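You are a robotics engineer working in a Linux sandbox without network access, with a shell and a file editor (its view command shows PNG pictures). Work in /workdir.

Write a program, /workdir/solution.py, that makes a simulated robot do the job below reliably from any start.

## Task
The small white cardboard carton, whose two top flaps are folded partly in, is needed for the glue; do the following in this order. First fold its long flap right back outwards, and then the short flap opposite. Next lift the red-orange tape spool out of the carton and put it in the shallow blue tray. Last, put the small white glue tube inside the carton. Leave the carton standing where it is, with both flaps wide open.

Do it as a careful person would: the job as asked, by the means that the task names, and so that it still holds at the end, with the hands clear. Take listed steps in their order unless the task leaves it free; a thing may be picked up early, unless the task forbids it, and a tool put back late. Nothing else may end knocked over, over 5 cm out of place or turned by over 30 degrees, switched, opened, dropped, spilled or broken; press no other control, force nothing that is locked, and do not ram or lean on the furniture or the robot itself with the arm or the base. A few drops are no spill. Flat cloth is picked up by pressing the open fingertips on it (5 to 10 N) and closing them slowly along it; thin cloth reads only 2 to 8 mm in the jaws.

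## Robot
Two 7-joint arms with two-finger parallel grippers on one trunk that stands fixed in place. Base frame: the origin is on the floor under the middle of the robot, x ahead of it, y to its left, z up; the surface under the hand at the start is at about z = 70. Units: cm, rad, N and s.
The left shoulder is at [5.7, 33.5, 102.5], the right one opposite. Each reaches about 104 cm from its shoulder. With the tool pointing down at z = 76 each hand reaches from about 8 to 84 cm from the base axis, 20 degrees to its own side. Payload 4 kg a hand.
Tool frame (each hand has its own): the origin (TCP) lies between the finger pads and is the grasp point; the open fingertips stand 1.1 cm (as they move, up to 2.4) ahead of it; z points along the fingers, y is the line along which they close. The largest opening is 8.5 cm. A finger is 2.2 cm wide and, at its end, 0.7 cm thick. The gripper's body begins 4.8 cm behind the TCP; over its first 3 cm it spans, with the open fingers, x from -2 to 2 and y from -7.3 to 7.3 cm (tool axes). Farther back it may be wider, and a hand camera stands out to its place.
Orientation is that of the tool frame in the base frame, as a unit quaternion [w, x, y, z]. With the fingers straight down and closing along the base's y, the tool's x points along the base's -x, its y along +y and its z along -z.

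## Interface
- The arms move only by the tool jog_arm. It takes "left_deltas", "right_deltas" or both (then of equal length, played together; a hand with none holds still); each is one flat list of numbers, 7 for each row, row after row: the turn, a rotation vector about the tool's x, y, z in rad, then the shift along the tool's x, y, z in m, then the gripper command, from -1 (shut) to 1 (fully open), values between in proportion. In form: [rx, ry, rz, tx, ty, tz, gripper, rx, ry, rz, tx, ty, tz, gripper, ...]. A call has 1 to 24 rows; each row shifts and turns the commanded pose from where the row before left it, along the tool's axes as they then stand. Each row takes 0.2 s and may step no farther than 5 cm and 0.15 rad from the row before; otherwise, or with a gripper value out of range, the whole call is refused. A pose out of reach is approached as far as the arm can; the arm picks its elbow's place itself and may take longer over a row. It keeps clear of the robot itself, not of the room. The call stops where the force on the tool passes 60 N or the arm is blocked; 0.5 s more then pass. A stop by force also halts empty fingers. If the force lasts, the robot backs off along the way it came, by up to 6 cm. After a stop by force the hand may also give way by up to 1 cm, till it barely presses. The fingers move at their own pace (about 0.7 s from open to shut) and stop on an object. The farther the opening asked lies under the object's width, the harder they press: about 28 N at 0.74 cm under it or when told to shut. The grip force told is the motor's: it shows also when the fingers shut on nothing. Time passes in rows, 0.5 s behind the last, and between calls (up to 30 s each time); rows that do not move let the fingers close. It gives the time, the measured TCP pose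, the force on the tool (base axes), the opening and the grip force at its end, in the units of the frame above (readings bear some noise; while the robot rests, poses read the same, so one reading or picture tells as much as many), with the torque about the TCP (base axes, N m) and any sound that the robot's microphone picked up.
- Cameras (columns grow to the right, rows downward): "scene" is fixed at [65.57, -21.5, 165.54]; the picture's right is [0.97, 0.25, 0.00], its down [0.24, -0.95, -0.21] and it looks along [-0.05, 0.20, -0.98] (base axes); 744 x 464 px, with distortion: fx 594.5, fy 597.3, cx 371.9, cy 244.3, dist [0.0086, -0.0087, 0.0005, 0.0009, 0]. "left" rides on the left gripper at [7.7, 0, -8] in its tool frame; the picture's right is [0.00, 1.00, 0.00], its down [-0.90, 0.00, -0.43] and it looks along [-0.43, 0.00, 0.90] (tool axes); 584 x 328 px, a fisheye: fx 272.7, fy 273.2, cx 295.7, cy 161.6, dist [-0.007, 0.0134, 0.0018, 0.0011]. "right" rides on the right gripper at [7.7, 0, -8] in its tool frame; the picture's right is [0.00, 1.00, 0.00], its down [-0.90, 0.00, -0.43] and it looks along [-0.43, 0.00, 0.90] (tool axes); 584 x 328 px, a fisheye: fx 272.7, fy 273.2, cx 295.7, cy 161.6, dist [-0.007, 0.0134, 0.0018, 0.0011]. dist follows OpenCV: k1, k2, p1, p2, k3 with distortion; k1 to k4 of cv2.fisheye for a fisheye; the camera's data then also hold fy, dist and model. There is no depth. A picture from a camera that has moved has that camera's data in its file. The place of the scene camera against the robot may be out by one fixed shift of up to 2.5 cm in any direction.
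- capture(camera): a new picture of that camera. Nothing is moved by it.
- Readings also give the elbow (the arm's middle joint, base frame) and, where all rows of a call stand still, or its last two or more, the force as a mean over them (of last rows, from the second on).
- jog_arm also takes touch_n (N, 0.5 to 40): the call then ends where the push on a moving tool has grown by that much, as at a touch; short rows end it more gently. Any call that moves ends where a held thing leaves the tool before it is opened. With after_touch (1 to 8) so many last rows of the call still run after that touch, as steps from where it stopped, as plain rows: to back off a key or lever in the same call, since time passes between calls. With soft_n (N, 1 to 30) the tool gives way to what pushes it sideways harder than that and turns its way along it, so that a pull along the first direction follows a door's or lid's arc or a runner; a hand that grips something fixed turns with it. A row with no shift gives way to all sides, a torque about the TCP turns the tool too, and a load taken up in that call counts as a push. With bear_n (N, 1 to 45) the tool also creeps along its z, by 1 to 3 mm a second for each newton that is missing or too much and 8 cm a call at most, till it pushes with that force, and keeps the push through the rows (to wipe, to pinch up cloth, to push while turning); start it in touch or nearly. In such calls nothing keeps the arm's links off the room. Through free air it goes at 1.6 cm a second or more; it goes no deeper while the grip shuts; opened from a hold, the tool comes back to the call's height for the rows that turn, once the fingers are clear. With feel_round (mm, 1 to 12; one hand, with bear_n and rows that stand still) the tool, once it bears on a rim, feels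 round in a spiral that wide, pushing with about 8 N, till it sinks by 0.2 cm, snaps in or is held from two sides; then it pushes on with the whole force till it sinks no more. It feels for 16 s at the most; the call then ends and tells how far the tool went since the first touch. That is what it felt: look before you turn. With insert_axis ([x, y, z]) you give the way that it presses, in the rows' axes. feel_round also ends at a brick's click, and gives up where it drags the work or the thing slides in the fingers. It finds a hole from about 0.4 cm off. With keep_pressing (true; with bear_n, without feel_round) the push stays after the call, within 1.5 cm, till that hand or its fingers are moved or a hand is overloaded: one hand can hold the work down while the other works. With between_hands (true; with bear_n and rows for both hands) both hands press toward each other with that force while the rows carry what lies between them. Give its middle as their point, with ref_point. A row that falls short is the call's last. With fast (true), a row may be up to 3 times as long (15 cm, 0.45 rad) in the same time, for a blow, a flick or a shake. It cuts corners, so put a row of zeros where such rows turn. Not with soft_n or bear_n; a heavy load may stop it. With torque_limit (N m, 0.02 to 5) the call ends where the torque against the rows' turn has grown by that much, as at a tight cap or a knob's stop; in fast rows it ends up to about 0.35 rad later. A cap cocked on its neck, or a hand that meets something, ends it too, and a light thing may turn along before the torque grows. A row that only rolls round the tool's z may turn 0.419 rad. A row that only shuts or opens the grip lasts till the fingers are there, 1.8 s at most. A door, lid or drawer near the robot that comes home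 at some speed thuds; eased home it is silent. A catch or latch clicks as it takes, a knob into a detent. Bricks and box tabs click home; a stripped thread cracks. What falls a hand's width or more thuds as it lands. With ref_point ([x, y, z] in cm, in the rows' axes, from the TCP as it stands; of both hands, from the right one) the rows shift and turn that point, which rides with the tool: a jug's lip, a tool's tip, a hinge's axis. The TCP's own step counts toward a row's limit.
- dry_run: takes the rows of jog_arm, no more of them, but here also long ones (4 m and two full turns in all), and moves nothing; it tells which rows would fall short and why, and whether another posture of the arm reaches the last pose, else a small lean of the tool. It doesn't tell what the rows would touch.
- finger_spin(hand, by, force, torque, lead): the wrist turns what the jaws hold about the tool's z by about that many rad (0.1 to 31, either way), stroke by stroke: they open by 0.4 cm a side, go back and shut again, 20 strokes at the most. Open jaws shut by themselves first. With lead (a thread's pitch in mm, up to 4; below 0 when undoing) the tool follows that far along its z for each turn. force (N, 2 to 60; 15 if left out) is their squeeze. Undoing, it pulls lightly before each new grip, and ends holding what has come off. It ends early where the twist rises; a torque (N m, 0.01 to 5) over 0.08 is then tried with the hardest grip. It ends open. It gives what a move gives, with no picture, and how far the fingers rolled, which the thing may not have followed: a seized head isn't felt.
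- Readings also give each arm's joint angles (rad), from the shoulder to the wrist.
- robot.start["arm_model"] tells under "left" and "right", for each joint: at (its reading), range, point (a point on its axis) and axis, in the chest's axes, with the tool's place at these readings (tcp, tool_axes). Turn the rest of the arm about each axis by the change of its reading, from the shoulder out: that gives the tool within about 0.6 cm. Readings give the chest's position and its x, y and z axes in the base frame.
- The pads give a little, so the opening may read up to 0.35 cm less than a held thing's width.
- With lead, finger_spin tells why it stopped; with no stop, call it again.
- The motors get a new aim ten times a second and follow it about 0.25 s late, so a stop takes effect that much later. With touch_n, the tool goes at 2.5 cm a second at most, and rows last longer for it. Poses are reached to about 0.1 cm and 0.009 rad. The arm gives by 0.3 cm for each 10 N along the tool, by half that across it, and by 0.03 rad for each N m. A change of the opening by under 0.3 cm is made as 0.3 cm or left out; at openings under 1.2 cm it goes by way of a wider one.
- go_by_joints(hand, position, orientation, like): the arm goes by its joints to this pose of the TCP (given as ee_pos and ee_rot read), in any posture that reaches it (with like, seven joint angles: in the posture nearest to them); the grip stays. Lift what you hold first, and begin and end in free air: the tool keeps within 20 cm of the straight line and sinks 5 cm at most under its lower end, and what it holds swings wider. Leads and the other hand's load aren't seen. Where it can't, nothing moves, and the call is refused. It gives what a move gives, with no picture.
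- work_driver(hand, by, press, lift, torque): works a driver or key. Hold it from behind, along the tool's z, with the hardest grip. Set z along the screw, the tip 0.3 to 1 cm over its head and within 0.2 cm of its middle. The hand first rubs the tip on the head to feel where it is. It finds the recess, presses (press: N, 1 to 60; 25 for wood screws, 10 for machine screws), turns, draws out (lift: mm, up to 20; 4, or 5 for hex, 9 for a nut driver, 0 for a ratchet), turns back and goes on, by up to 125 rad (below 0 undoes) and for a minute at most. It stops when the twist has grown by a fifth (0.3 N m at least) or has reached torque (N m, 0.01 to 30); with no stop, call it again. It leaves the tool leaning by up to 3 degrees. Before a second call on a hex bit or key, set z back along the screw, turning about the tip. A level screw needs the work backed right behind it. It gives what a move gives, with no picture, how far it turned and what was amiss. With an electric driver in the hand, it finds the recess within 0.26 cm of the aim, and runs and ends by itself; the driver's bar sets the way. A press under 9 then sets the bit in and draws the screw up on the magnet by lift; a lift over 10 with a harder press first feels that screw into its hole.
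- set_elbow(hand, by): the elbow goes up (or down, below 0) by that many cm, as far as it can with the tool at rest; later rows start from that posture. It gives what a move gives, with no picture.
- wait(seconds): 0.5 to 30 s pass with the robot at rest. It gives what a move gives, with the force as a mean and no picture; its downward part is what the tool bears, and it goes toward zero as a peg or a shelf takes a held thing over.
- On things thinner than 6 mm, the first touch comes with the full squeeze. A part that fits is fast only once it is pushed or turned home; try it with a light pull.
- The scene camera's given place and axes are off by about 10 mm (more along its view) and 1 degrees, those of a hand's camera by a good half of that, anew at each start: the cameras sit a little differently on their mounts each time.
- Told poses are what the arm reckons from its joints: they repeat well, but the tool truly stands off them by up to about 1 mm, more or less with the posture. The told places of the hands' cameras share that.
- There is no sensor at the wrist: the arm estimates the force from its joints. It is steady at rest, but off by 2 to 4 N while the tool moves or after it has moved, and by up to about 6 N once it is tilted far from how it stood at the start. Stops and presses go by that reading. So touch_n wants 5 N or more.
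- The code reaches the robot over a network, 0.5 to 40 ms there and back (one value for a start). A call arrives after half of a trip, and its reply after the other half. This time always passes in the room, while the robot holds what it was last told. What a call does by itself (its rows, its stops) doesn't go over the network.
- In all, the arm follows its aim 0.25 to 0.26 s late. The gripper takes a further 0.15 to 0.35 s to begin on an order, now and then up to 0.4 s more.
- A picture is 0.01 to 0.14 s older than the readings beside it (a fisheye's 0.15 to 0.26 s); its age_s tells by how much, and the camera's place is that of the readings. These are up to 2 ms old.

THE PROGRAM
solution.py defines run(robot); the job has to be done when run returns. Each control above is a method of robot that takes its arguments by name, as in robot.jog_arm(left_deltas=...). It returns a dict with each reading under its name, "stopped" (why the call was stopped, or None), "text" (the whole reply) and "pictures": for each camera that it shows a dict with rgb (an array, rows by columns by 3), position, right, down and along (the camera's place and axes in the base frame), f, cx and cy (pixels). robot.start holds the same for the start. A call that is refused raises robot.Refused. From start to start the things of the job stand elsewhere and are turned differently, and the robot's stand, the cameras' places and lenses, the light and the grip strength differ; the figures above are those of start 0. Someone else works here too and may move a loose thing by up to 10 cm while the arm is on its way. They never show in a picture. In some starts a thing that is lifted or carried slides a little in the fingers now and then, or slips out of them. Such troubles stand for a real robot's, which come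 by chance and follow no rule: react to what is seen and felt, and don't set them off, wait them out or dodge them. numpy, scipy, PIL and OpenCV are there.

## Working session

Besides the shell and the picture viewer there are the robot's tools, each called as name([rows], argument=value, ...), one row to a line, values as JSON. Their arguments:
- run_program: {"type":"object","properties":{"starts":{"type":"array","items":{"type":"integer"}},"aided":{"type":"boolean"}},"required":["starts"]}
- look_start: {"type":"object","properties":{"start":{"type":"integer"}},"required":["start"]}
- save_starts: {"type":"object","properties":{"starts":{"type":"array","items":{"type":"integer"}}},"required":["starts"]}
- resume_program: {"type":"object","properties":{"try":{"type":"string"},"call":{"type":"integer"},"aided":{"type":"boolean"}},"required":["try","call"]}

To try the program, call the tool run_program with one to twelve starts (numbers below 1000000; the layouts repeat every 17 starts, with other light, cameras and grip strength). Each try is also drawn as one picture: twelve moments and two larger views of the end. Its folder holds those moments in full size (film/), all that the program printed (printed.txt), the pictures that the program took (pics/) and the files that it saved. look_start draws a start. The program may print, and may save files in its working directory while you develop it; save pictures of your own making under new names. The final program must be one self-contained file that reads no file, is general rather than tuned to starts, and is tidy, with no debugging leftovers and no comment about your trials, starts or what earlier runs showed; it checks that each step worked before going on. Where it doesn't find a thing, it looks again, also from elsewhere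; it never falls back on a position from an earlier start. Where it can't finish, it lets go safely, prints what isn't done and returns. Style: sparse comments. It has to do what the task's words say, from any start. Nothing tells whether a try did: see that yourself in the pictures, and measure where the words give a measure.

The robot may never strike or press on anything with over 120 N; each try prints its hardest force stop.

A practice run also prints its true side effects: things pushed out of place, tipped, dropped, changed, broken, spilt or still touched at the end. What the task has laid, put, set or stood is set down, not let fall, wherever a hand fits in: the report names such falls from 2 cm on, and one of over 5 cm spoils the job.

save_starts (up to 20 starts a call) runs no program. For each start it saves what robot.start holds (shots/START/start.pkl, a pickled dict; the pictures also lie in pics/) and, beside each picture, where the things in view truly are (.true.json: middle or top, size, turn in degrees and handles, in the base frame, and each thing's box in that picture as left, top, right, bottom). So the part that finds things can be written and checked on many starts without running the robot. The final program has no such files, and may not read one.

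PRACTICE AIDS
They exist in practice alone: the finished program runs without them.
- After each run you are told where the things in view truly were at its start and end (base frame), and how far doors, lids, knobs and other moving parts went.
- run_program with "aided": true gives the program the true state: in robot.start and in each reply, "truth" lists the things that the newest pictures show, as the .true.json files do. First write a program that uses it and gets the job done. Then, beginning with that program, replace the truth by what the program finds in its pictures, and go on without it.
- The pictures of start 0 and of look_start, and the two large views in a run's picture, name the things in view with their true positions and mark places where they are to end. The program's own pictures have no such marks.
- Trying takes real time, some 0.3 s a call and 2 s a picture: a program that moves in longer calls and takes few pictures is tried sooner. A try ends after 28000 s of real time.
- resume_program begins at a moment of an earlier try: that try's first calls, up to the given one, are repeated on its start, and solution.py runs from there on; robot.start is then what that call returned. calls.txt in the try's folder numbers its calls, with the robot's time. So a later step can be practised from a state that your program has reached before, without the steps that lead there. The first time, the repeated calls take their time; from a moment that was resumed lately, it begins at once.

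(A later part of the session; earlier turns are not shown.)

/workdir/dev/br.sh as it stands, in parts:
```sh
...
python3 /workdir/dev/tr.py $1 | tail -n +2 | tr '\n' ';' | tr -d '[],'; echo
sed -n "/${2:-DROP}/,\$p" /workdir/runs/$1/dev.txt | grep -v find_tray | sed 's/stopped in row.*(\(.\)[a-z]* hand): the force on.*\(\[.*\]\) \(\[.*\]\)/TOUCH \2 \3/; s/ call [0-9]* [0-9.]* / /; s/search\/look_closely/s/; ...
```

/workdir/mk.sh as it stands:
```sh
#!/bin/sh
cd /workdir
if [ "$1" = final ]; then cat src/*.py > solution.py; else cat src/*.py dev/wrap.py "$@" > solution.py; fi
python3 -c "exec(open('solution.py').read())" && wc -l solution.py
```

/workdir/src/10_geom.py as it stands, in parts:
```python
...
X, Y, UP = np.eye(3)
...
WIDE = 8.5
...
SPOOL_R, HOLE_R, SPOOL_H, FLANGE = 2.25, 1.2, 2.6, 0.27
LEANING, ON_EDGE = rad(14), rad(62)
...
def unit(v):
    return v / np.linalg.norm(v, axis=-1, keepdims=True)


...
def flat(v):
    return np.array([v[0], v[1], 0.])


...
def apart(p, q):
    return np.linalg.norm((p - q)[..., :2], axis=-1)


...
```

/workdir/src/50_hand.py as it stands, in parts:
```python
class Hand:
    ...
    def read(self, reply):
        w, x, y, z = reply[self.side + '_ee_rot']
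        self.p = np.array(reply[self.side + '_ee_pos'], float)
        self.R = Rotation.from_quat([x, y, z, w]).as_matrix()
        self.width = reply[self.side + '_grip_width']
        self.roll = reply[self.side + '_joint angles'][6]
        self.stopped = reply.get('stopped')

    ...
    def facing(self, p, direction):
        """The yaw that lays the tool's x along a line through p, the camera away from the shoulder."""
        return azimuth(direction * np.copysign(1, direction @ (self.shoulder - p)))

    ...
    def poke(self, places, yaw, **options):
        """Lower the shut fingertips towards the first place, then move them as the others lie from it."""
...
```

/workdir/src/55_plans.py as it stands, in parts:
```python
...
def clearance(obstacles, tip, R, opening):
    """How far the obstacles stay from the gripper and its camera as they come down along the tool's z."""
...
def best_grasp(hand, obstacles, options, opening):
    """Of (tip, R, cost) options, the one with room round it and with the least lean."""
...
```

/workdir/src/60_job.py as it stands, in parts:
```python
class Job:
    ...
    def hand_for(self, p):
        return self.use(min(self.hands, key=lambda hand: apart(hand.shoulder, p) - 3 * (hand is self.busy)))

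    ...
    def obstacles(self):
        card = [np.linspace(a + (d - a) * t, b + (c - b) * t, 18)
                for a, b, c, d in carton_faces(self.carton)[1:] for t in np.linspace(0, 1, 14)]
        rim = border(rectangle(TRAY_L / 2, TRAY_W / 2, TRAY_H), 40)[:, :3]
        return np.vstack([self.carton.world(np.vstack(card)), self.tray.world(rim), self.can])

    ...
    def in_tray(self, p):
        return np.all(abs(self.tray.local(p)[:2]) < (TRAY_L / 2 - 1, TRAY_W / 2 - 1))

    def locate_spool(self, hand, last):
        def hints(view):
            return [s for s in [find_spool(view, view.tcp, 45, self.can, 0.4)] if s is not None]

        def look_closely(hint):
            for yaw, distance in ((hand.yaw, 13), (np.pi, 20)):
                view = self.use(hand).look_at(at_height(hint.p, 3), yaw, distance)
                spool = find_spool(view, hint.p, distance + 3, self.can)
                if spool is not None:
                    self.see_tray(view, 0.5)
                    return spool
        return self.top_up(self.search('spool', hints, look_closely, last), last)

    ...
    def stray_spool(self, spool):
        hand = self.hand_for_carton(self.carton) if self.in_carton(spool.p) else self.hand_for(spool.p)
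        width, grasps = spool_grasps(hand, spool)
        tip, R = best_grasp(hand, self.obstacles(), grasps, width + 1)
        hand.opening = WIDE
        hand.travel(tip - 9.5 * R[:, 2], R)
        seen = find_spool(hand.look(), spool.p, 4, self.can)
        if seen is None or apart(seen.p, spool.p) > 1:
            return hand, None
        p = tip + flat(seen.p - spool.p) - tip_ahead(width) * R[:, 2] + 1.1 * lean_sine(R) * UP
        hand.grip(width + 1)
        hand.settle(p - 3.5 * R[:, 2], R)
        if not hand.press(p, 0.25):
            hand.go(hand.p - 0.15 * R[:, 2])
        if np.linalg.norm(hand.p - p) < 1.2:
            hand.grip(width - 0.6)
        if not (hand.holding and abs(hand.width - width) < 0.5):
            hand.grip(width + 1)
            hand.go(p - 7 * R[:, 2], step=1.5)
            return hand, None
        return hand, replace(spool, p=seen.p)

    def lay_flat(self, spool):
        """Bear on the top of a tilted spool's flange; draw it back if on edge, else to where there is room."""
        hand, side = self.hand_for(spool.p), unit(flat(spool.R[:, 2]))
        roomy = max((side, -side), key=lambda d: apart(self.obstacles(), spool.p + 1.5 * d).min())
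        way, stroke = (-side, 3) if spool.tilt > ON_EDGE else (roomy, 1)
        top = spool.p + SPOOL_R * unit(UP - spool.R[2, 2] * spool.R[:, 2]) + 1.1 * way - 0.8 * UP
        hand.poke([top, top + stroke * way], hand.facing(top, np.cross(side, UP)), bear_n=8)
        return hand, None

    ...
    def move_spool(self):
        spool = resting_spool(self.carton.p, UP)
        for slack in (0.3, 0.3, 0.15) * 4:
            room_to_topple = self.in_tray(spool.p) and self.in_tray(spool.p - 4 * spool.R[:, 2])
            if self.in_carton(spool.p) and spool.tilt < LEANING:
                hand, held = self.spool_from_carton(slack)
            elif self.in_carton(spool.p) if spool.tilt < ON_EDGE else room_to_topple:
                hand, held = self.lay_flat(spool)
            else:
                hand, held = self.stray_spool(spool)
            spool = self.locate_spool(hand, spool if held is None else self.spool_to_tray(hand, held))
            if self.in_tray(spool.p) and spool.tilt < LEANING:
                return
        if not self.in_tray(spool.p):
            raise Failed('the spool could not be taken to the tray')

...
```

```bash
cd /workdir && f(){ sed -n "/^LOOK $2 /,/^LOOK $3 /p" runs/$1/dev.txt | grep -v "find_tray" | sed 's/stopped in row.*(\(.\)[a-z]* hand): the force on.*\(\[.*\]\) \(\[.*\]\)/TOUCH \2 \3/; s/ call [0-9]* [0-9.]* / /; s/search\/look_closely/s/; s/move_spool\///; s/find_//; s/^ *//; s/  */ /g' | cut -c1-100; }; f 041_start8 57 64; echo ======; f 041_start11 18 26
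```

```text
LOOK 57 right locate_spool/s [64.71 0. 86.04]
spool [65.89 -0.19 72.42] yaw -89 tilt 90 m 0.90
LOOK 58 right stray_spool [65.96 -0.21 82.88]
spool [65.88 -0.05 72.47] yaw 91 tilt 90 m 0.89
grip 3.6 -> 3.64 [65.99 -0.21 82.76] lean 0
grip 2.0 -> 2.69 [65.94 -0. 75.68] lean 0
LOOK 59 right spool_to_tray [ 70.05 -29.43 81.21]
LOOK 60 right spool_to_tray [ 70.19 -38.46 81.18]
STOP call 392 spool_to_tray TOUCH [41.98 41.95 97.91] [ 70.1 -29.41 77.14]
grip 3.95 -> 3.96 [ 70.04 -29.41 77.07] lean 0
LOOK 61 right locate_spool/s [ 70.13 -29.47 85.94]
spool [ 70.3 -29.22 72.34] yaw -98 tilt 89 m 0.87
STOP call 399 lay_flat/poke TOUCH [41.98 41.94 97.91] [ 69.19 -29.02 76.95]
LOOK 62 right locate_spool/s [ 70.32 -29.22 86.02]
spool [ 70.63 -29.52 72.47] yaw -99 tilt 90 m 0.91
STOP call 406 lay_flat/poke TOUCH [41.98 41.94 97.91] [ 69.61 -29.37 76.93]
LOOK 63 right locate_spool/s [ 70.63 -29.5 86.07]
spool [ 71.15 -29.23 72.74] yaw 82 tilt 83 m 0.87
STOP call 413 lay_flat/poke TOUCH [41.98 41.94 97.91] [ 69.79 -29.02 76.93]
LOOK 64 right locate_spool/s [ 71.16 -29.22 85.95]
======
LOOK 18 right locate_spool/s [62.79 0.02 86.06]
spool [63.76 -5.39 72.32] yaw -85 tilt 90 m 0.97
LOOK 19 right stray_spool [63.71 -5.41 82.69]
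spool [63.79 -5.43 72.37] yaw -86 tilt 90 m 0.96
grip 3.6 -> 3.64 [63.71 -5.41 82.69] lean 0
STOP call 125 stray_spool TOUCH [41.8 41.95 98.11] [63.7 -5.4 76.47]
STOP call 127 stray_spool stopped in row 1 (right hand): the held thing left the tool; the commanded
grip 2.0 -> 1.72 [63.75 -5.39 76.67] lean 0
grip 3.6 -> 3.6 [63.75 -5.4 76.65] lean 0
LOOK 20 right locate_spool/s [63.78 -5.38 85.93]
spool [63.42 -5.54 72.36] yaw -87 tilt 89 m 0.96
LOOK 21 right stray_spool [63.43 -5.55 82.79]
spool [63.43 -5.51 72.35] yaw -87 tilt 90 m 0.97
grip 3.6 -> 3.6 [63.43 -5.55 82.79] lean 0
STOP call 138 stray_spool TOUCH [41.79 41.95 98.11] [63.53 -5.58 76.46]
STOP call 140 stray_spool stopped in row 1 (right hand): the held thing left the tool; the commanded
grip 2.0 -> 1.8 [63.55 -5.53 76.7 ] lean 0
grip 3.6 -> 3.6 [63.54 -5.54 76.68] lean 0
LOOK 22 right locate_spool/s [63.39 -5.51 85.99]
spool [63.49 -5.49 72.38] yaw 92 tilt 90 m 0.95
LOOK 23 right stray_spool [63.49 -5.53 82.77]
spool [63.5 -5.49 72.34] yaw 93 tilt 90 m 0.96
grip 3.6 -> 3.64 [63.49 -5.54 82.75] lean 0
STOP call 153 stray_spool TOUCH [41.8 41.95 98.11] [63.66 -5.51 76.44]
STOP call 155 stray_spool stopped in row 1 (right hand): the held thing left the tool; the commanded
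grip 2.0 -> 1.92 [63.6 -5.52 76.69] lean 0
grip 3.6 -> 3.6 [63.58 -5.53 76.67] lean 0
LOOK 24 right locate_spool/s [63.51 -5.54 85.99]
spool [63.53 -5.53 72.36] yaw -88 tilt 89 m 0.96
LOOK 25 right stray_spool [63.45 -5.5 82.75]
spool [63.54 -5.47 72.37] yaw -88 tilt 90 m 0.96
grip 3.6 -> 3.6 [63.47 -5.48 82.75] lean 0
STOP call 166 stray_spool TOUCH [41.8 41.95 98.11] [63.61 -5.5 76.46]
STOP call 168 stray_spool stopped in row 1 (right hand): the held thing left the tool; the commanded
grip 2.0 -> 1.76 [63.64 -5.51 76.7 ] lean 0
grip 3.6 -> 3.6 [63.64 -5.51 76.68] lean 0
LOOK 26 right locate_spool/s [63.42 -5.52 85.94]
```

```bash
cd /workdir && python3 - <<'E'
def sub(f,a,b):
    s=open(f).read(); assert s.count(a)==1,(f,a,s.count(a)); open(f,'w').write(s.replace(a,b))
J='/workdir/src/60_job.py'
sub(J,"""        tip, R = best_grasp(hand, self.obstacles(), grasps, width + 1)
        hand.opening = WIDE
""","""        tip, R = best_grasp(hand, self.obstacles(), grasps, width + 1)
        if spool.tilt > ON_EDGE and clearance(self.obstacles(), tip, R, width - 1) < 0:
            return self.lay_flat(spool)
        hand.opening = WIDE
""")
sub(J,"""        \"\"\"Bear on the top of a tilted spool's flange; draw it back if on edge, else to where there is room.\"\"\"
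        hand, side = self.hand_for(spool.p), unit(flat(spool.R[:, 2]))
        roomy = max((side, -side), key=lambda d: apart(self.obstacles(), spool.p + 1.5 * d).min())
        way, stroke = (-side, 3) if spool.tilt > ON_EDGE else (roomy, 1)
        top = spool.p + SPOOL_R * unit(UP - spool.R[2, 2] * spool.R[:, 2]) + 1.1 * way - 0.8 * UP
        hand.poke([top, top + stroke * way], hand.facing(top, np.cross(side, UP)), bear_n=8)
""","""        \"\"\"Bear on the top of a tilted spool's flange, and draw it back or else to the side that has more room.\"\"\"
        hand, side = self.hand_for(spool.p), unit(flat(spool.R[:, 2]))
        roomy = max((side, -side), key=lambda d: apart(self.obstacles(), spool.p + 1.5 * d).min())
        way = -side if self.room_to_right(spool) else roomy
        top = spool.p + SPOOL_R * unit(UP - spool.R[2, 2] * spool.R[:, 2]) + 1.1 * way - 0.8 * UP
        hand.poke([top, top + (3 if spool.tilt > ON_EDGE else 1) * way], hand.facing(top, np.cross(side, UP)), bear_n=8)
""")
sub(J,"""            room_to_topple = self.in_tray(spool.p) and self.in_tray(spool.p - 4 * spool.R[:, 2])
""","")
sub(J,"else room_to_topple:","else self.room_to_right(spool):")
sub(J,"""    def locate_spool(self, hand, last):
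""","""    def room_to_right(self, spool):
        return self.in_tray(spool.p) and self.in_tray(spool.p - 4 * spool.R[:, 2])

    def locate_spool(self, hand, last):
""")
E
sed -i 's/room_to_right/room_to_topple/' src/60_job.py
cat > dev/res.py <<'E'


_init = Job.__init__
def _i(s, robot):
    _init(s, robot); s.flaps = np.array([0.05, 0.05])
    for h in s.hands: h.finger_views = []
Job.__init__ = _i
_survey = Job.survey
def _s(s):
    _survey(s); s.can = s.can[apart(s.can, s.tray.p) > 16]
Job.survey = _s
E
./mk.sh dev/res.py; grep -h "^LOOK 57 " runs/041_start8/dev.txt | cut -c1-30; grep -h "^LOOK 18 " runs/041_start11/dev.txt | cut -c1-30
```

```text
1313 solution.py
LOOK 57 call 370 487.5 right l
LOOK 18 call 117 175.9 right l
```

```bash
cd /workdir && ls && cat mk.sh && wc -l src/* && ls runs | tail -8
```

```text
dev
mk.sh
pics
runs
shots
solution.py
src
start0
summ.py
v
#!/bin/sh
cd /workdir
if [ "$1" = final ]; then cat src/*.py > solution.py; else cat src/*.py dev/wrap.py "$@" > solution.py; fi
python3 -c "exec(open('solution.py').read())" && wc -l solution.py
  127 src/10_geom.py
  147 src/20_view.py
  181 src/30_things.py
  122 src/40_find.py
  151 src/50_hand.py
   71 src/55_plans.py
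  458 src/60_job.py
 1257 total
038_start4011
038_start4012
039_start15
039_start6
040_start15
040_start8
041_start11
041_start8
```

```bash
cd /workdir && cat src/60_job.py
```

```text
class Job:
    def __init__(self, robot):
        self.hands = Hand(robot, 'left'), Hand(robot, 'right')
        self.busy = self.carton = self.tray = self.can = None
        self.flaps = np.array([FOLDED_IN, FOLDED_IN])
        self.first_views = []

    def use(self, hand):
        for other in self.hands:
            if other is not hand:
                other.park()
        self.busy = hand
        return hand

    def hand_for(self, p):
        return self.use(min(self.hands, key=lambda hand: apart(hand.shoulder, p) - 3 * (hand is self.busy)))

    def hand_for_carton(self, carton):
        def effort(hand):
            R, stretch = astride_spool(hand, carton)
            return max(stretch, STRETCH) + 0.1 * lean_sine(R) + 0.02 * hand.sign
        return self.use(min(self.hands, key=effort))

    def overviews(self):
        yield self.first_views
        for post in POSTS[2:] + POSTS[:2]:
            place = at_height(post, 0)
            yield [self.hand_for(place).look_at(place, np.pi, 28)]

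    def search(self, name, hints, look_closely, last=None):
        """Look where a thing should be, then wherever a view of the whole table suggests."""
        places = (hint for views in self.overviews()
                  for hint in sorted(chain(*map(hints, views)), key=lambda thing: -thing.match))
        for place in chain([] if last is None else [last], places):
            if min(apart(hand.shoulder, place.p) for hand in self.hands) < 90:
                found = look_closely(place)
                if found is not None:
                    return found
        raise Failed(f'the {name} was not found')

    def survey(self):
        self.first_views = [hand.look_at(at_height(post, 0), np.pi, 28) for hand, post in zip(self.hands, POSTS)]
        if not any(self.see_tray(view, 0.75) for view in chain.from_iterable(self.overviews())):
            raise Failed('the tray was not found')
        self.search_carton()
        red = np.vstack([find_can(view) for view in self.first_views])
        self.can = red[apart(red, self.carton.p) > 16]

    def see_tray(self, view, share):
        tray = find_tray(view)
        if tray is None or tray.match < share:
            return False
        self.tray = tray
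        return True

    def see_carton(self, view, hint=None, least=0.6):
        carton = find_carton(view, self.flaps, hint or self.carton, any_way=hint is not None)
        if carton.match < least:
            return False
        self.carton, self.flaps = carton, carton.flaps
        return True

    def search_carton(self):
        def hints(view):
            return [c for c in [find_carton(view, self.flaps, any_way=True)] if c.match > 0.45]

        def look_closely(hint):
            hand = self.hand_for_carton(hint)
            view = hand.look_at(hint.p + 4 * UP, hand.facing(hint.p, hint.axis), 14)
            return view if self.see_carton(view, hint) else None
        return self.search('carton', hints, look_closely, self.carton)

    def look_at_carton(self, hand, yaw):
        view = hand.look_at(self.carton.p + 4 * UP, yaw, 11)
        return view if self.see_carton(view) else self.search_carton()

    def obstacles(self):
        card = [np.linspace(a + (d - a) * t, b + (c - b) * t, 18)
                for a, b, c, d in carton_faces(self.carton)[1:] for t in np.linspace(0, 1, 14)]
        rim = border(rectangle(TRAY_L / 2, TRAY_W / 2, TRAY_H), 40)[:, :3]
        return np.vstack([self.carton.world(np.vstack(card)), self.tray.world(rim), self.can])

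    def fold(self, k):
        for _ in range(5):
            if self.flaps[k] < WIDE_OPEN:
                return
            carton, hand = self.carton, self.hand_for_carton(self.carton)
            R, path = fold_path(hand, carton, k)
            hand.opening = 0.
            hand.travel(path[0] + 3.5 * UP, R)
            seen = find_carton(hand.look(), self.flaps, carton)
            if seen.match < 0.45 or apart(seen.p, carton.p) > 1:
                hand.rise(15)
                self.search_carton()
                continue
            if hand.press(path[0], 0.5) and hand.follow([(p, R) for p in path[1:]]):
                self.flaps = np.where(np.arange(2) == k, FOLDED_OUT, self.flaps)
            hand.rise(14)
            self.look_at_carton(hand, hand.yaw)
        if self.flaps[k] > WIDE_OPEN:
            raise Failed(f'the {FLAP_NAME[k]} does not stay folded back')

    def open_flaps(self):
        self.fold(0)
        self.fold(1)

    def in_carton(self, p):
        return np.all(abs(self.carton.local(p)[:2]) < MOUTH[:2])

    def in_tray(self, p):
        return np.all(abs(self.tray.local(p)[:2]) < (TRAY_L / 2 - 1, TRAY_W / 2 - 1))

    def room_to_topple(self, spool):
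        return self.in_tray(spool.p) and self.in_tray(spool.p - 4 * spool.R[:, 2])

    def locate_spool(self, hand, last):
        def hints(view):
            return [s for s in [find_spool(view, view.tcp, 45, self.can, 0.4)] if s is not None]

        def look_closely(hint):
            for yaw, distance in ((hand.yaw, 13), (np.pi, 20)):
                view = self.use(hand).look_at(at_height(hint.p, 3), yaw, distance)
                spool = find_spool(view, hint.p, distance + 3, self.can)
                if spool is not None:
                    self.see_tray(view, 0.5)
                    return spool
        return self.top_up(self.search('spool', hints, look_closely, last), last)

    def top_up(self, spool, last):
        """The spool with its z towards its top face, which on edge points away from the rim it toppled from."""
        obstacles = self.obstacles()
        rim = obstacles[np.argmin(apart(obstacles, spool.p) + apart(obstacles, last.p))]
        top = last.R[:, 2] if last.tilt > ON_EDGE else flat(spool.p - rim)
        if spool.tilt > ON_EDGE and top @ spool.R[:, 2] < 0:
            return replace(spool, R=spool.R @ turn(np.pi * X))
        return spool

    def centre_spool(self, hand, spool):
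        """Draw the spool to the carton's middle, with a corner of the shut fingertips in its hole."""
        R = hand.leaned(spool.p + UP, astride_spool(hand, self.carton, rad(25))[0], tip_ahead(0), limit=STRETCH - 0.3)
        corner = R @ (np.copysign(1.1, -R[2, 0]), 0, tip_ahead(0))
        p = at_height(spool.p, SPOOL_H - 0.35) - 0.35 * unit(flat(R[:, 2])) - corner
        off = self.carton.local(spool.p)[0]
        hand.opening = 0.
        hand.glide(p + 4 * UP, R)
        hand.settle(p + 1.5 * UP, R)
        if hand.press(p):
            hand.press(p - (off + np.copysign(0.4, off)) * self.carton.axis, 0.15)
            hand.go(p - off * self.carton.axis)
        hand.rise(10)

    def spool_from_carton(self, slack):
        carton, hand = self.carton, self.hand_for_carton(self.carton)
        R, stretch = astride_spool(hand, carton)
        if stretch > STRETCH + 0.4:
            raise Failed('the spool in the carton is out of reach')
        lift = lean_sine(R)

        def at(height):
            return self.carton.p + height * UP + 1.7 * flat(R[:, 2]) - tip_ahead(4.5) * R[:, 2]
        hand.opening = WIDE
        hand.travel(at(7.5), R)
        view = hand.look()
        if not self.see_carton(view):
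            self.search_carton()
        spool = find_spool(view, self.carton.p, 4, self.can)
        if spool is None or apart(carton.p, self.carton.p) > 1 or abs(wrap(carton.yaw - self.carton.yaw)) > 0.06:
            return hand, None
        if spool.tilt > LEANING:
            return hand, None
        if abs(self.carton.local(spool.p)[0]) > slack:
            self.centre_spool(hand, spool)
            return hand, None
        R = turn(wrap(self.carton.yaw - carton.yaw) * UP) @ R
        hand.grip(3.85)
        hand.settle(at(5.2 + 1.1 * lift), R)
        if hand.press(at(2.95 + 1.1 * lift)):
            hand.grip(4.55)
            hand.press(at(1.25 + 0.9 * lift), 0.25)
            if hand.p[2] < at(1.9 + 0.9 * lift)[2]:
                hand.grip(3.6)
        if not 4 < hand.width < 4.5 or not hand.holding:
            hand.grip(3.85)
            hand.go(at(8), step=1.5)
            return hand, None
        return hand, replace(spool, p=self.carton.world([0, self.carton.local(spool.p)[1], 1.4]))

    def stray_spool(self, spool):
        hand = self.hand_for_carton(self.carton) if self.in_carton(spool.p) else self.hand_for(spool.p)
        width, grasps = spool_grasps(hand, spool)
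        tip, R = best_grasp(hand, self.obstacles(), grasps, width + 1)
        if spool.tilt > ON_EDGE and clearance(self.obstacles(), tip, R, width - 1) < 0:
            return self.lay_flat(spool)
        hand.opening = WIDE
        hand.travel(tip - 9.5 * R[:, 2], R)
        seen = find_spool(hand.look(), spool.p, 4, self.can)
        if seen is None or apart(seen.p, spool.p) > 1:
            return hand, None
        p = tip + flat(seen.p - spool.p) - tip_ahead(width) * R[:, 2] + 1.1 * lean_sine(R) * UP
        hand.grip(width + 1)
        hand.settle(p - 3.5 * R[:, 2], R)
        if not hand.press(p, 0.25):
            hand.go(hand.p - 0.15 * R[:, 2])
        if np.linalg.norm(hand.p - p) < 1.2:
            hand.grip(width - 0.6)
        if not (hand.holding and abs(hand.width - width) < 0.5):
            hand.grip(width + 1)
            hand.go(p - 7 * R[:, 2], step=1.5)
            return hand, None
        return hand, replace(spool, p=seen.p)

    def lay_flat(self, spool):
        """Bear on the top of a tilted spool's flange, and draw it back or else to the side that has more room."""
        hand, side = self.hand_for(spool.p), unit(flat(spool.R[:, 2]))
        roomy = max((side, -side), key=lambda d: apart(self.obstacles(), spool.p + 1.5 * d).min())
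        way = -side if self.room_to_topple(spool) else roomy
        top = spool.p + SPOOL_R * unit(UP - spool.R[2, 2] * spool.R[:, 2]) + 1.1 * way - 0.8 * UP
        hand.poke([top, top + (3 if spool.tilt > ON_EDGE else 1) * way], hand.facing(top, np.cross(side, UP)), bear_n=8)
        return hand, None

    def carry(self, hand, poses):
        """Tells whether the load is still in the fingers."""
        for p, R in poses:
            if not hand.glide(p, R, 2.5):
                hand.grip(hand.opening)
                if not hand.holding:
                    return False
                if not hand.glide(p, R, 1.5):
                    raise Failed(f'the {hand.side} hand cannot carry its load to {np.round(p)}')
        return hand.holding

    def spool_to_tray(self, hand, spool):
        """Gives the spool as it left the fingers."""
        grasp, start, R = (spool.p - hand.p) @ hand.R, hand.p, hand.R
        hand.load = grasp + lattice([-2.4, 2.4], [-2.3, 2.3], [-2, 1.7]).reshape(-1, 3)

        def over_tray():
            to_hand = unit(flat(hand.shoulder - self.tray.p))
            place = at_height(self.tray.p, spool.p[2] - TABLE + 0.1)
            Q = R
            if lean_sine(R) > 0.05:
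                Q = turn(wrap(azimuth(-to_hand) - azimuth(R[:, 2])) * UP) @ R
            if hand.stretch(place - Q @ grasp, Q) > STRETCH:
                place += self.tray.axis * 3.5 * (to_hand @ self.tray.axis)
            Q = hand.leaned(place, Q, grasp[2], limit=STRETCH - 0.2)
            return place - Q @ grasp + SPOOL_R * np.hypot(*(Q @ R.T)[:2, 2]) * UP, Q
        poses = [(start + CARRY * UP, hand.leaned(start + CARRY * UP, R, limit=STRETCH + 0.3))]
        if self.in_carton(spool.p):
            way = [start + flat(p - spool.p) for p in way_in(self.carton, hand, self.tray.p)[::-1]]
            way = [way[0] + CARRY * UP] + [p + CARRY_LOW * UP for p in way]
            p, Q = over_tray()
            poses += [(q, hand.leaned(q, R, limit=STRETCH + 0.3)) for q in way] + [(p + CARRY_LOW * UP, Q)]
        for slack in (1, 1, 2, np.inf):
            p, Q = over_tray()
            above, behind = p + CARRY * UP, p + CARRY * UP - 9 * flat(Q[:, 0])
            if not self.carry(hand, poses + [(above, Q)]):
                break
            poses = []
            if not self.see_tray(hand.look(), 0.35):
                if not self.carry(hand, [(behind, hand.leaned(behind, Q, limit=STRETCH))]):
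                    break
                self.see_tray(hand.look(), 0.35)
                poses = [(above, Q)]
            if apart(over_tray()[0], p) < slack:
                if self.carry(hand, poses + [(p + 1.4 * UP, Q)]):
                    hand.press(p - 1.2 * UP, 0.25)
                break
        place = Thing(hand.p + hand.R @ grasp, hand.R @ R.T @ spool.R)
        self.let_go(hand, hand.width + 1.2)
        return place

    def let_go(self, hand, opening):
        hand.load = None
        if hand.holding:
            hand.grip(opening)
        hand.rise(13)

    def move_spool(self):
        spool = resting_spool(self.carton.p, UP)
        for slack in (0.3, 0.3, 0.15) * 4:
            if self.in_carton(spool.p) and spool.tilt < LEANING:
                hand, held = self.spool_from_carton(slack)
            elif self.in_carton(spool.p) if spool.tilt < ON_EDGE else self.room_to_topple(spool):
                hand, held = self.lay_flat(spool)
            else:
                hand, held = self.stray_spool(spool)
            spool = self.locate_spool(hand, spool if held is None else self.spool_to_tray(hand, held))
            if self.in_tray(spool.p) and spool.tilt < LEANING:
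                return
        if not self.in_tray(spool.p):
            raise Failed('the spool could not be taken to the tray')

    def see_tubes(self, view, near, within):
        """Tubes, the likeliest first."""
        view = view.without(self.carton.world(carton_faces(self.carton)))
        tubes = find_tubes(view, near, within)
        if max(tube.match for tube in tubes) < 0.8 and apart(near, self.carton.p) < within + SHADE:
            tubes += find_tubes(view.in_shade(), self.carton.p, SHADE)
        return sorted(tubes, key=lambda tube: -tube.match)

    def look_for_tube(self, hint):
        hand, by_carton = self.hand_for(hint.p), apart(hint.p, self.carton.p) < 20
        for yaw, distance in ((hand.facing(hint.p, hint.axis), 17), (0, 17), (np.pi, 23 if by_carton else 17)):
            view = hand.look_at(at_height(hint.p, 0), yaw, distance)
            if by_carton:
                self.see_carton(view, least=0.75)
            tube = self.see_tubes(view, hint.p, STRAY + 2)[0]
            if tube.match > 0.7:
                return tube

    def locate_tube(self, last):
        def hints(view):
            near = view.tcp if last is None else last.p
            return [tube for tube in self.see_tubes(view, near, 2 * STRAY) if tube.match > 0.45]
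        return self.search('glue tube', hints, self.look_for_tube, last)

    def lay_down_tube(self):
        """Bring down a tube that may stand against an end wall: sweep the outside, then feel over the rim."""
        carton, hand = self.carton, self.hand_for_carton(self.carton)
        near, yaw = np.sign(carton.local(hand.shoulder)[0]), hand.facing(carton.p, carton.axis)
        hand.poke(carton.world([(near * (BOX_L / 2 + 1.5), y, 3) for y in (-4.5, 2.5)]), yaw)
        for end in (near, -near):
            tips = carton.world([(end * x, 0, BOX_H + 0.35) for x in (MOUTH[0] - 0.5, -1.2)])
            R = hand.leaned(tips, tool(yaw), tip_ahead(0), carton.across)
            start, goal = tips - tip_ahead(0) * R[:, 2] + 1.1 * lean_sine(R) * UP
            hand.opening = WIDE
            hand.travel(start + 4 * UP, R)
            hand.press(start)
            hand.grip(0.3)
            if hand.holding:
                hand.follow([(start + 0.4 * UP, R), (goal + 0.4 * UP, R), (goal, R)], 0.5)
                hand.grip(2)
            hand.rise(13)

    def draw_clear(self, hand, tube):
        """Draw the tube away from what it lies beside, with the fingertips on top of it."""
        obstacles = self.obstacles()
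        top = max(tube.world(np.outer([-1.5, -0.5, 0.5, 1.5], X)), key=lambda p: apart(obstacles, p).min())
        away = flat(top - obstacles[np.argmin(apart(obstacles, top))])
        top = at_height(top + unit(away) * max(1.5 - np.linalg.norm(away), 0), 0.4)
        hand.poke([top, top + 3.5 * unit(away)], azimuth(-away), bear_n=4)

    def pick_tube(self, tube):
        hand = self.hand_for(tube.p)
        yaw = hand.facing(tube.p, tube.axis)
        tip, R = best_grasp(hand, self.obstacles(), tube_grasps(tube, yaw) + tube_grasps(tube, yaw + np.pi, 0.8), 2.2)
        if clearance(self.obstacles(), tip, R, 2.2) < 0:
            self.draw_clear(hand, tube)
            return hand, None
        seen = self.see_tubes(hand.look_at(tube.p, yaw_and_lean(R)[0], 10), tube.p, 3)[0]
        if seen.match < 0.45 or apart(seen.p, tube.p) > 1.5:
            return hand, None
        yaw = azimuth(seen.axis * (seen.axis @ heading(hand.yaw)))
        tip, R = best_grasp(hand, self.obstacles(), tube_grasps(seen, yaw), 2.2)
        p = tip - tip_ahead(1.2) * R[:, 2] + 1.1 * abs(R[2, 0]) * UP
        hand.grip(2.2)
        hand.settle(p - 4.5 * R[:, 2], R)
        if hand.press(p, 0.4):
            hand.go(p)
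        if np.linalg.norm(hand.p - p) < 0.35:
            hand.grip(0.7)
        if not (hand.holding and 0.95 < hand.width < 1.6):
            hand.grip(2.2)
            hand.go(p - 7 * R[:, 2], step=1.5)
            return hand, None
        return hand, seen

    def tube_to_carton(self, hand, tube):
        """Gives the tube as it left the fingers."""
        start, R = hand.p, hand.R
        grasp = (tube.p - start) @ R * (1, 0, 1)
        ends = grasp + np.outer([TUBE_L / 2, -TUBE_L / 2], tube.axis @ R * (1, 0, 1))
        hand.load = lattice(grasp[0] + np.array([-3.5, 3.5]), [-0.8, 0.8], [1.2, 2.6]).reshape(-1, 3)

        def over_carton():
            """The pose for letting go, with the knuckles over the rim, and how far the tube may sink."""
            Q = tool(hand.facing(self.carton.p, self.carton.axis))
            Q = hand.leaned(self.carton.p + UP, Q, grasp[2], self.carton.across, STRETCH - 0.3)
            lowest = min((ends @ Q.T)[:, 2].min() - 0.3, (Q @ grasp)[2] - 0.6)
            height = max(0.25 - lowest, 0.65 + 1.4 * lean_sine(Q) - tip_ahead(1.2) * Q[2, 2])
            return at_height(self.carton.p - Q @ grasp, height), Q, CARRY - height - lowest
        p, Q, rise = over_carton()
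        poses = [(start + CARRY * UP, R)]
        for place in way_in(self.carton, hand, start):
            q = p + rise * UP + flat(place - self.carton.p)
            poses.append((q, hand.leaned(q, Q, limit=STRETCH)))
        for _ in range(4):
            if not self.carry(hand, poses + [(p + rise * UP, Q)]):
                break
            poses, aim = [], p
            if not self.see_carton(hand.look()):
                hand.rise(16)
                self.see_carton(hand.look())
                aim = start
            p, Q, rise = over_carton()
            if apart(p, aim) < 1:
                hand.settle(p + rise * UP, Q)
                hand.press(p)
                hand.grip(1.6)
                hand.go(hand.p + 1.3 * UP, step=0.7)
                hand.grip(0.5)
                break
        else:
            raise Failed('the carton was lost from sight')
        place = Thing(hand.p + hand.R @ grasp, hand.R)
        self.let_go(hand, 1.6)
        return place

    def tube_stowed(self, hand):
        view = self.look_at_carton(self.use(hand), hand.facing(self.carton.p, self.carton.axis))
        return tube_inside(view, self.carton)

    def stow_tube(self):
        tube = None
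        for _ in range(10):
            tube = self.locate_tube(tube)
            hand, held = self.pick_tube(tube)
            if held is None:
                continue
            tube = self.tube_to_carton(hand, held)
            if apart(tube.p, self.carton.p) < 12:
                if tube.p[2] < TABLE + BOX_H and self.tube_stowed(hand):
                    return
                if self.look_for_tube(tube) is None:
                    self.lay_down_tube()
                    if self.tube_stowed(hand):
                        return
        raise Failed('the glue tube could not be laid in the carton')

    def stand_clear(self):
        for hand in self.hands:
            if hand.load is not None:
                hand.press(at_height(hand.p, tip_ahead(hand.width) + 0.2))
                self.let_go(hand, hand.width + 0.6)
            hand.park()


def run(robot):
    job = Job(robot)
    steps = [('finding the carton and the tray', job.survey),
             ('folding back the long flap', lambda: job.fold(0)),
             ('folding back the short flap', lambda: job.fold(1)),
             ('putting the spool in the tray', job.move_spool),
             ('putting the glue tube in the carton', job.stow_tube),
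             ('checking that both flaps are still wide open', job.open_flaps)]
    try:
        while steps:
            steps[0][1]()
            del steps[0]
        print('The job is done.')
    except (Failed, robot.Refused) as trouble:
        print(f'Stopped: {trouble}. Not done: {"; ".join(name for name, _ in steps)}.')
    try:
        job.stand_clear()
    except (Failed, robot.Refused) as trouble:
        print(f'The hands are not parked: {trouble}.')
```

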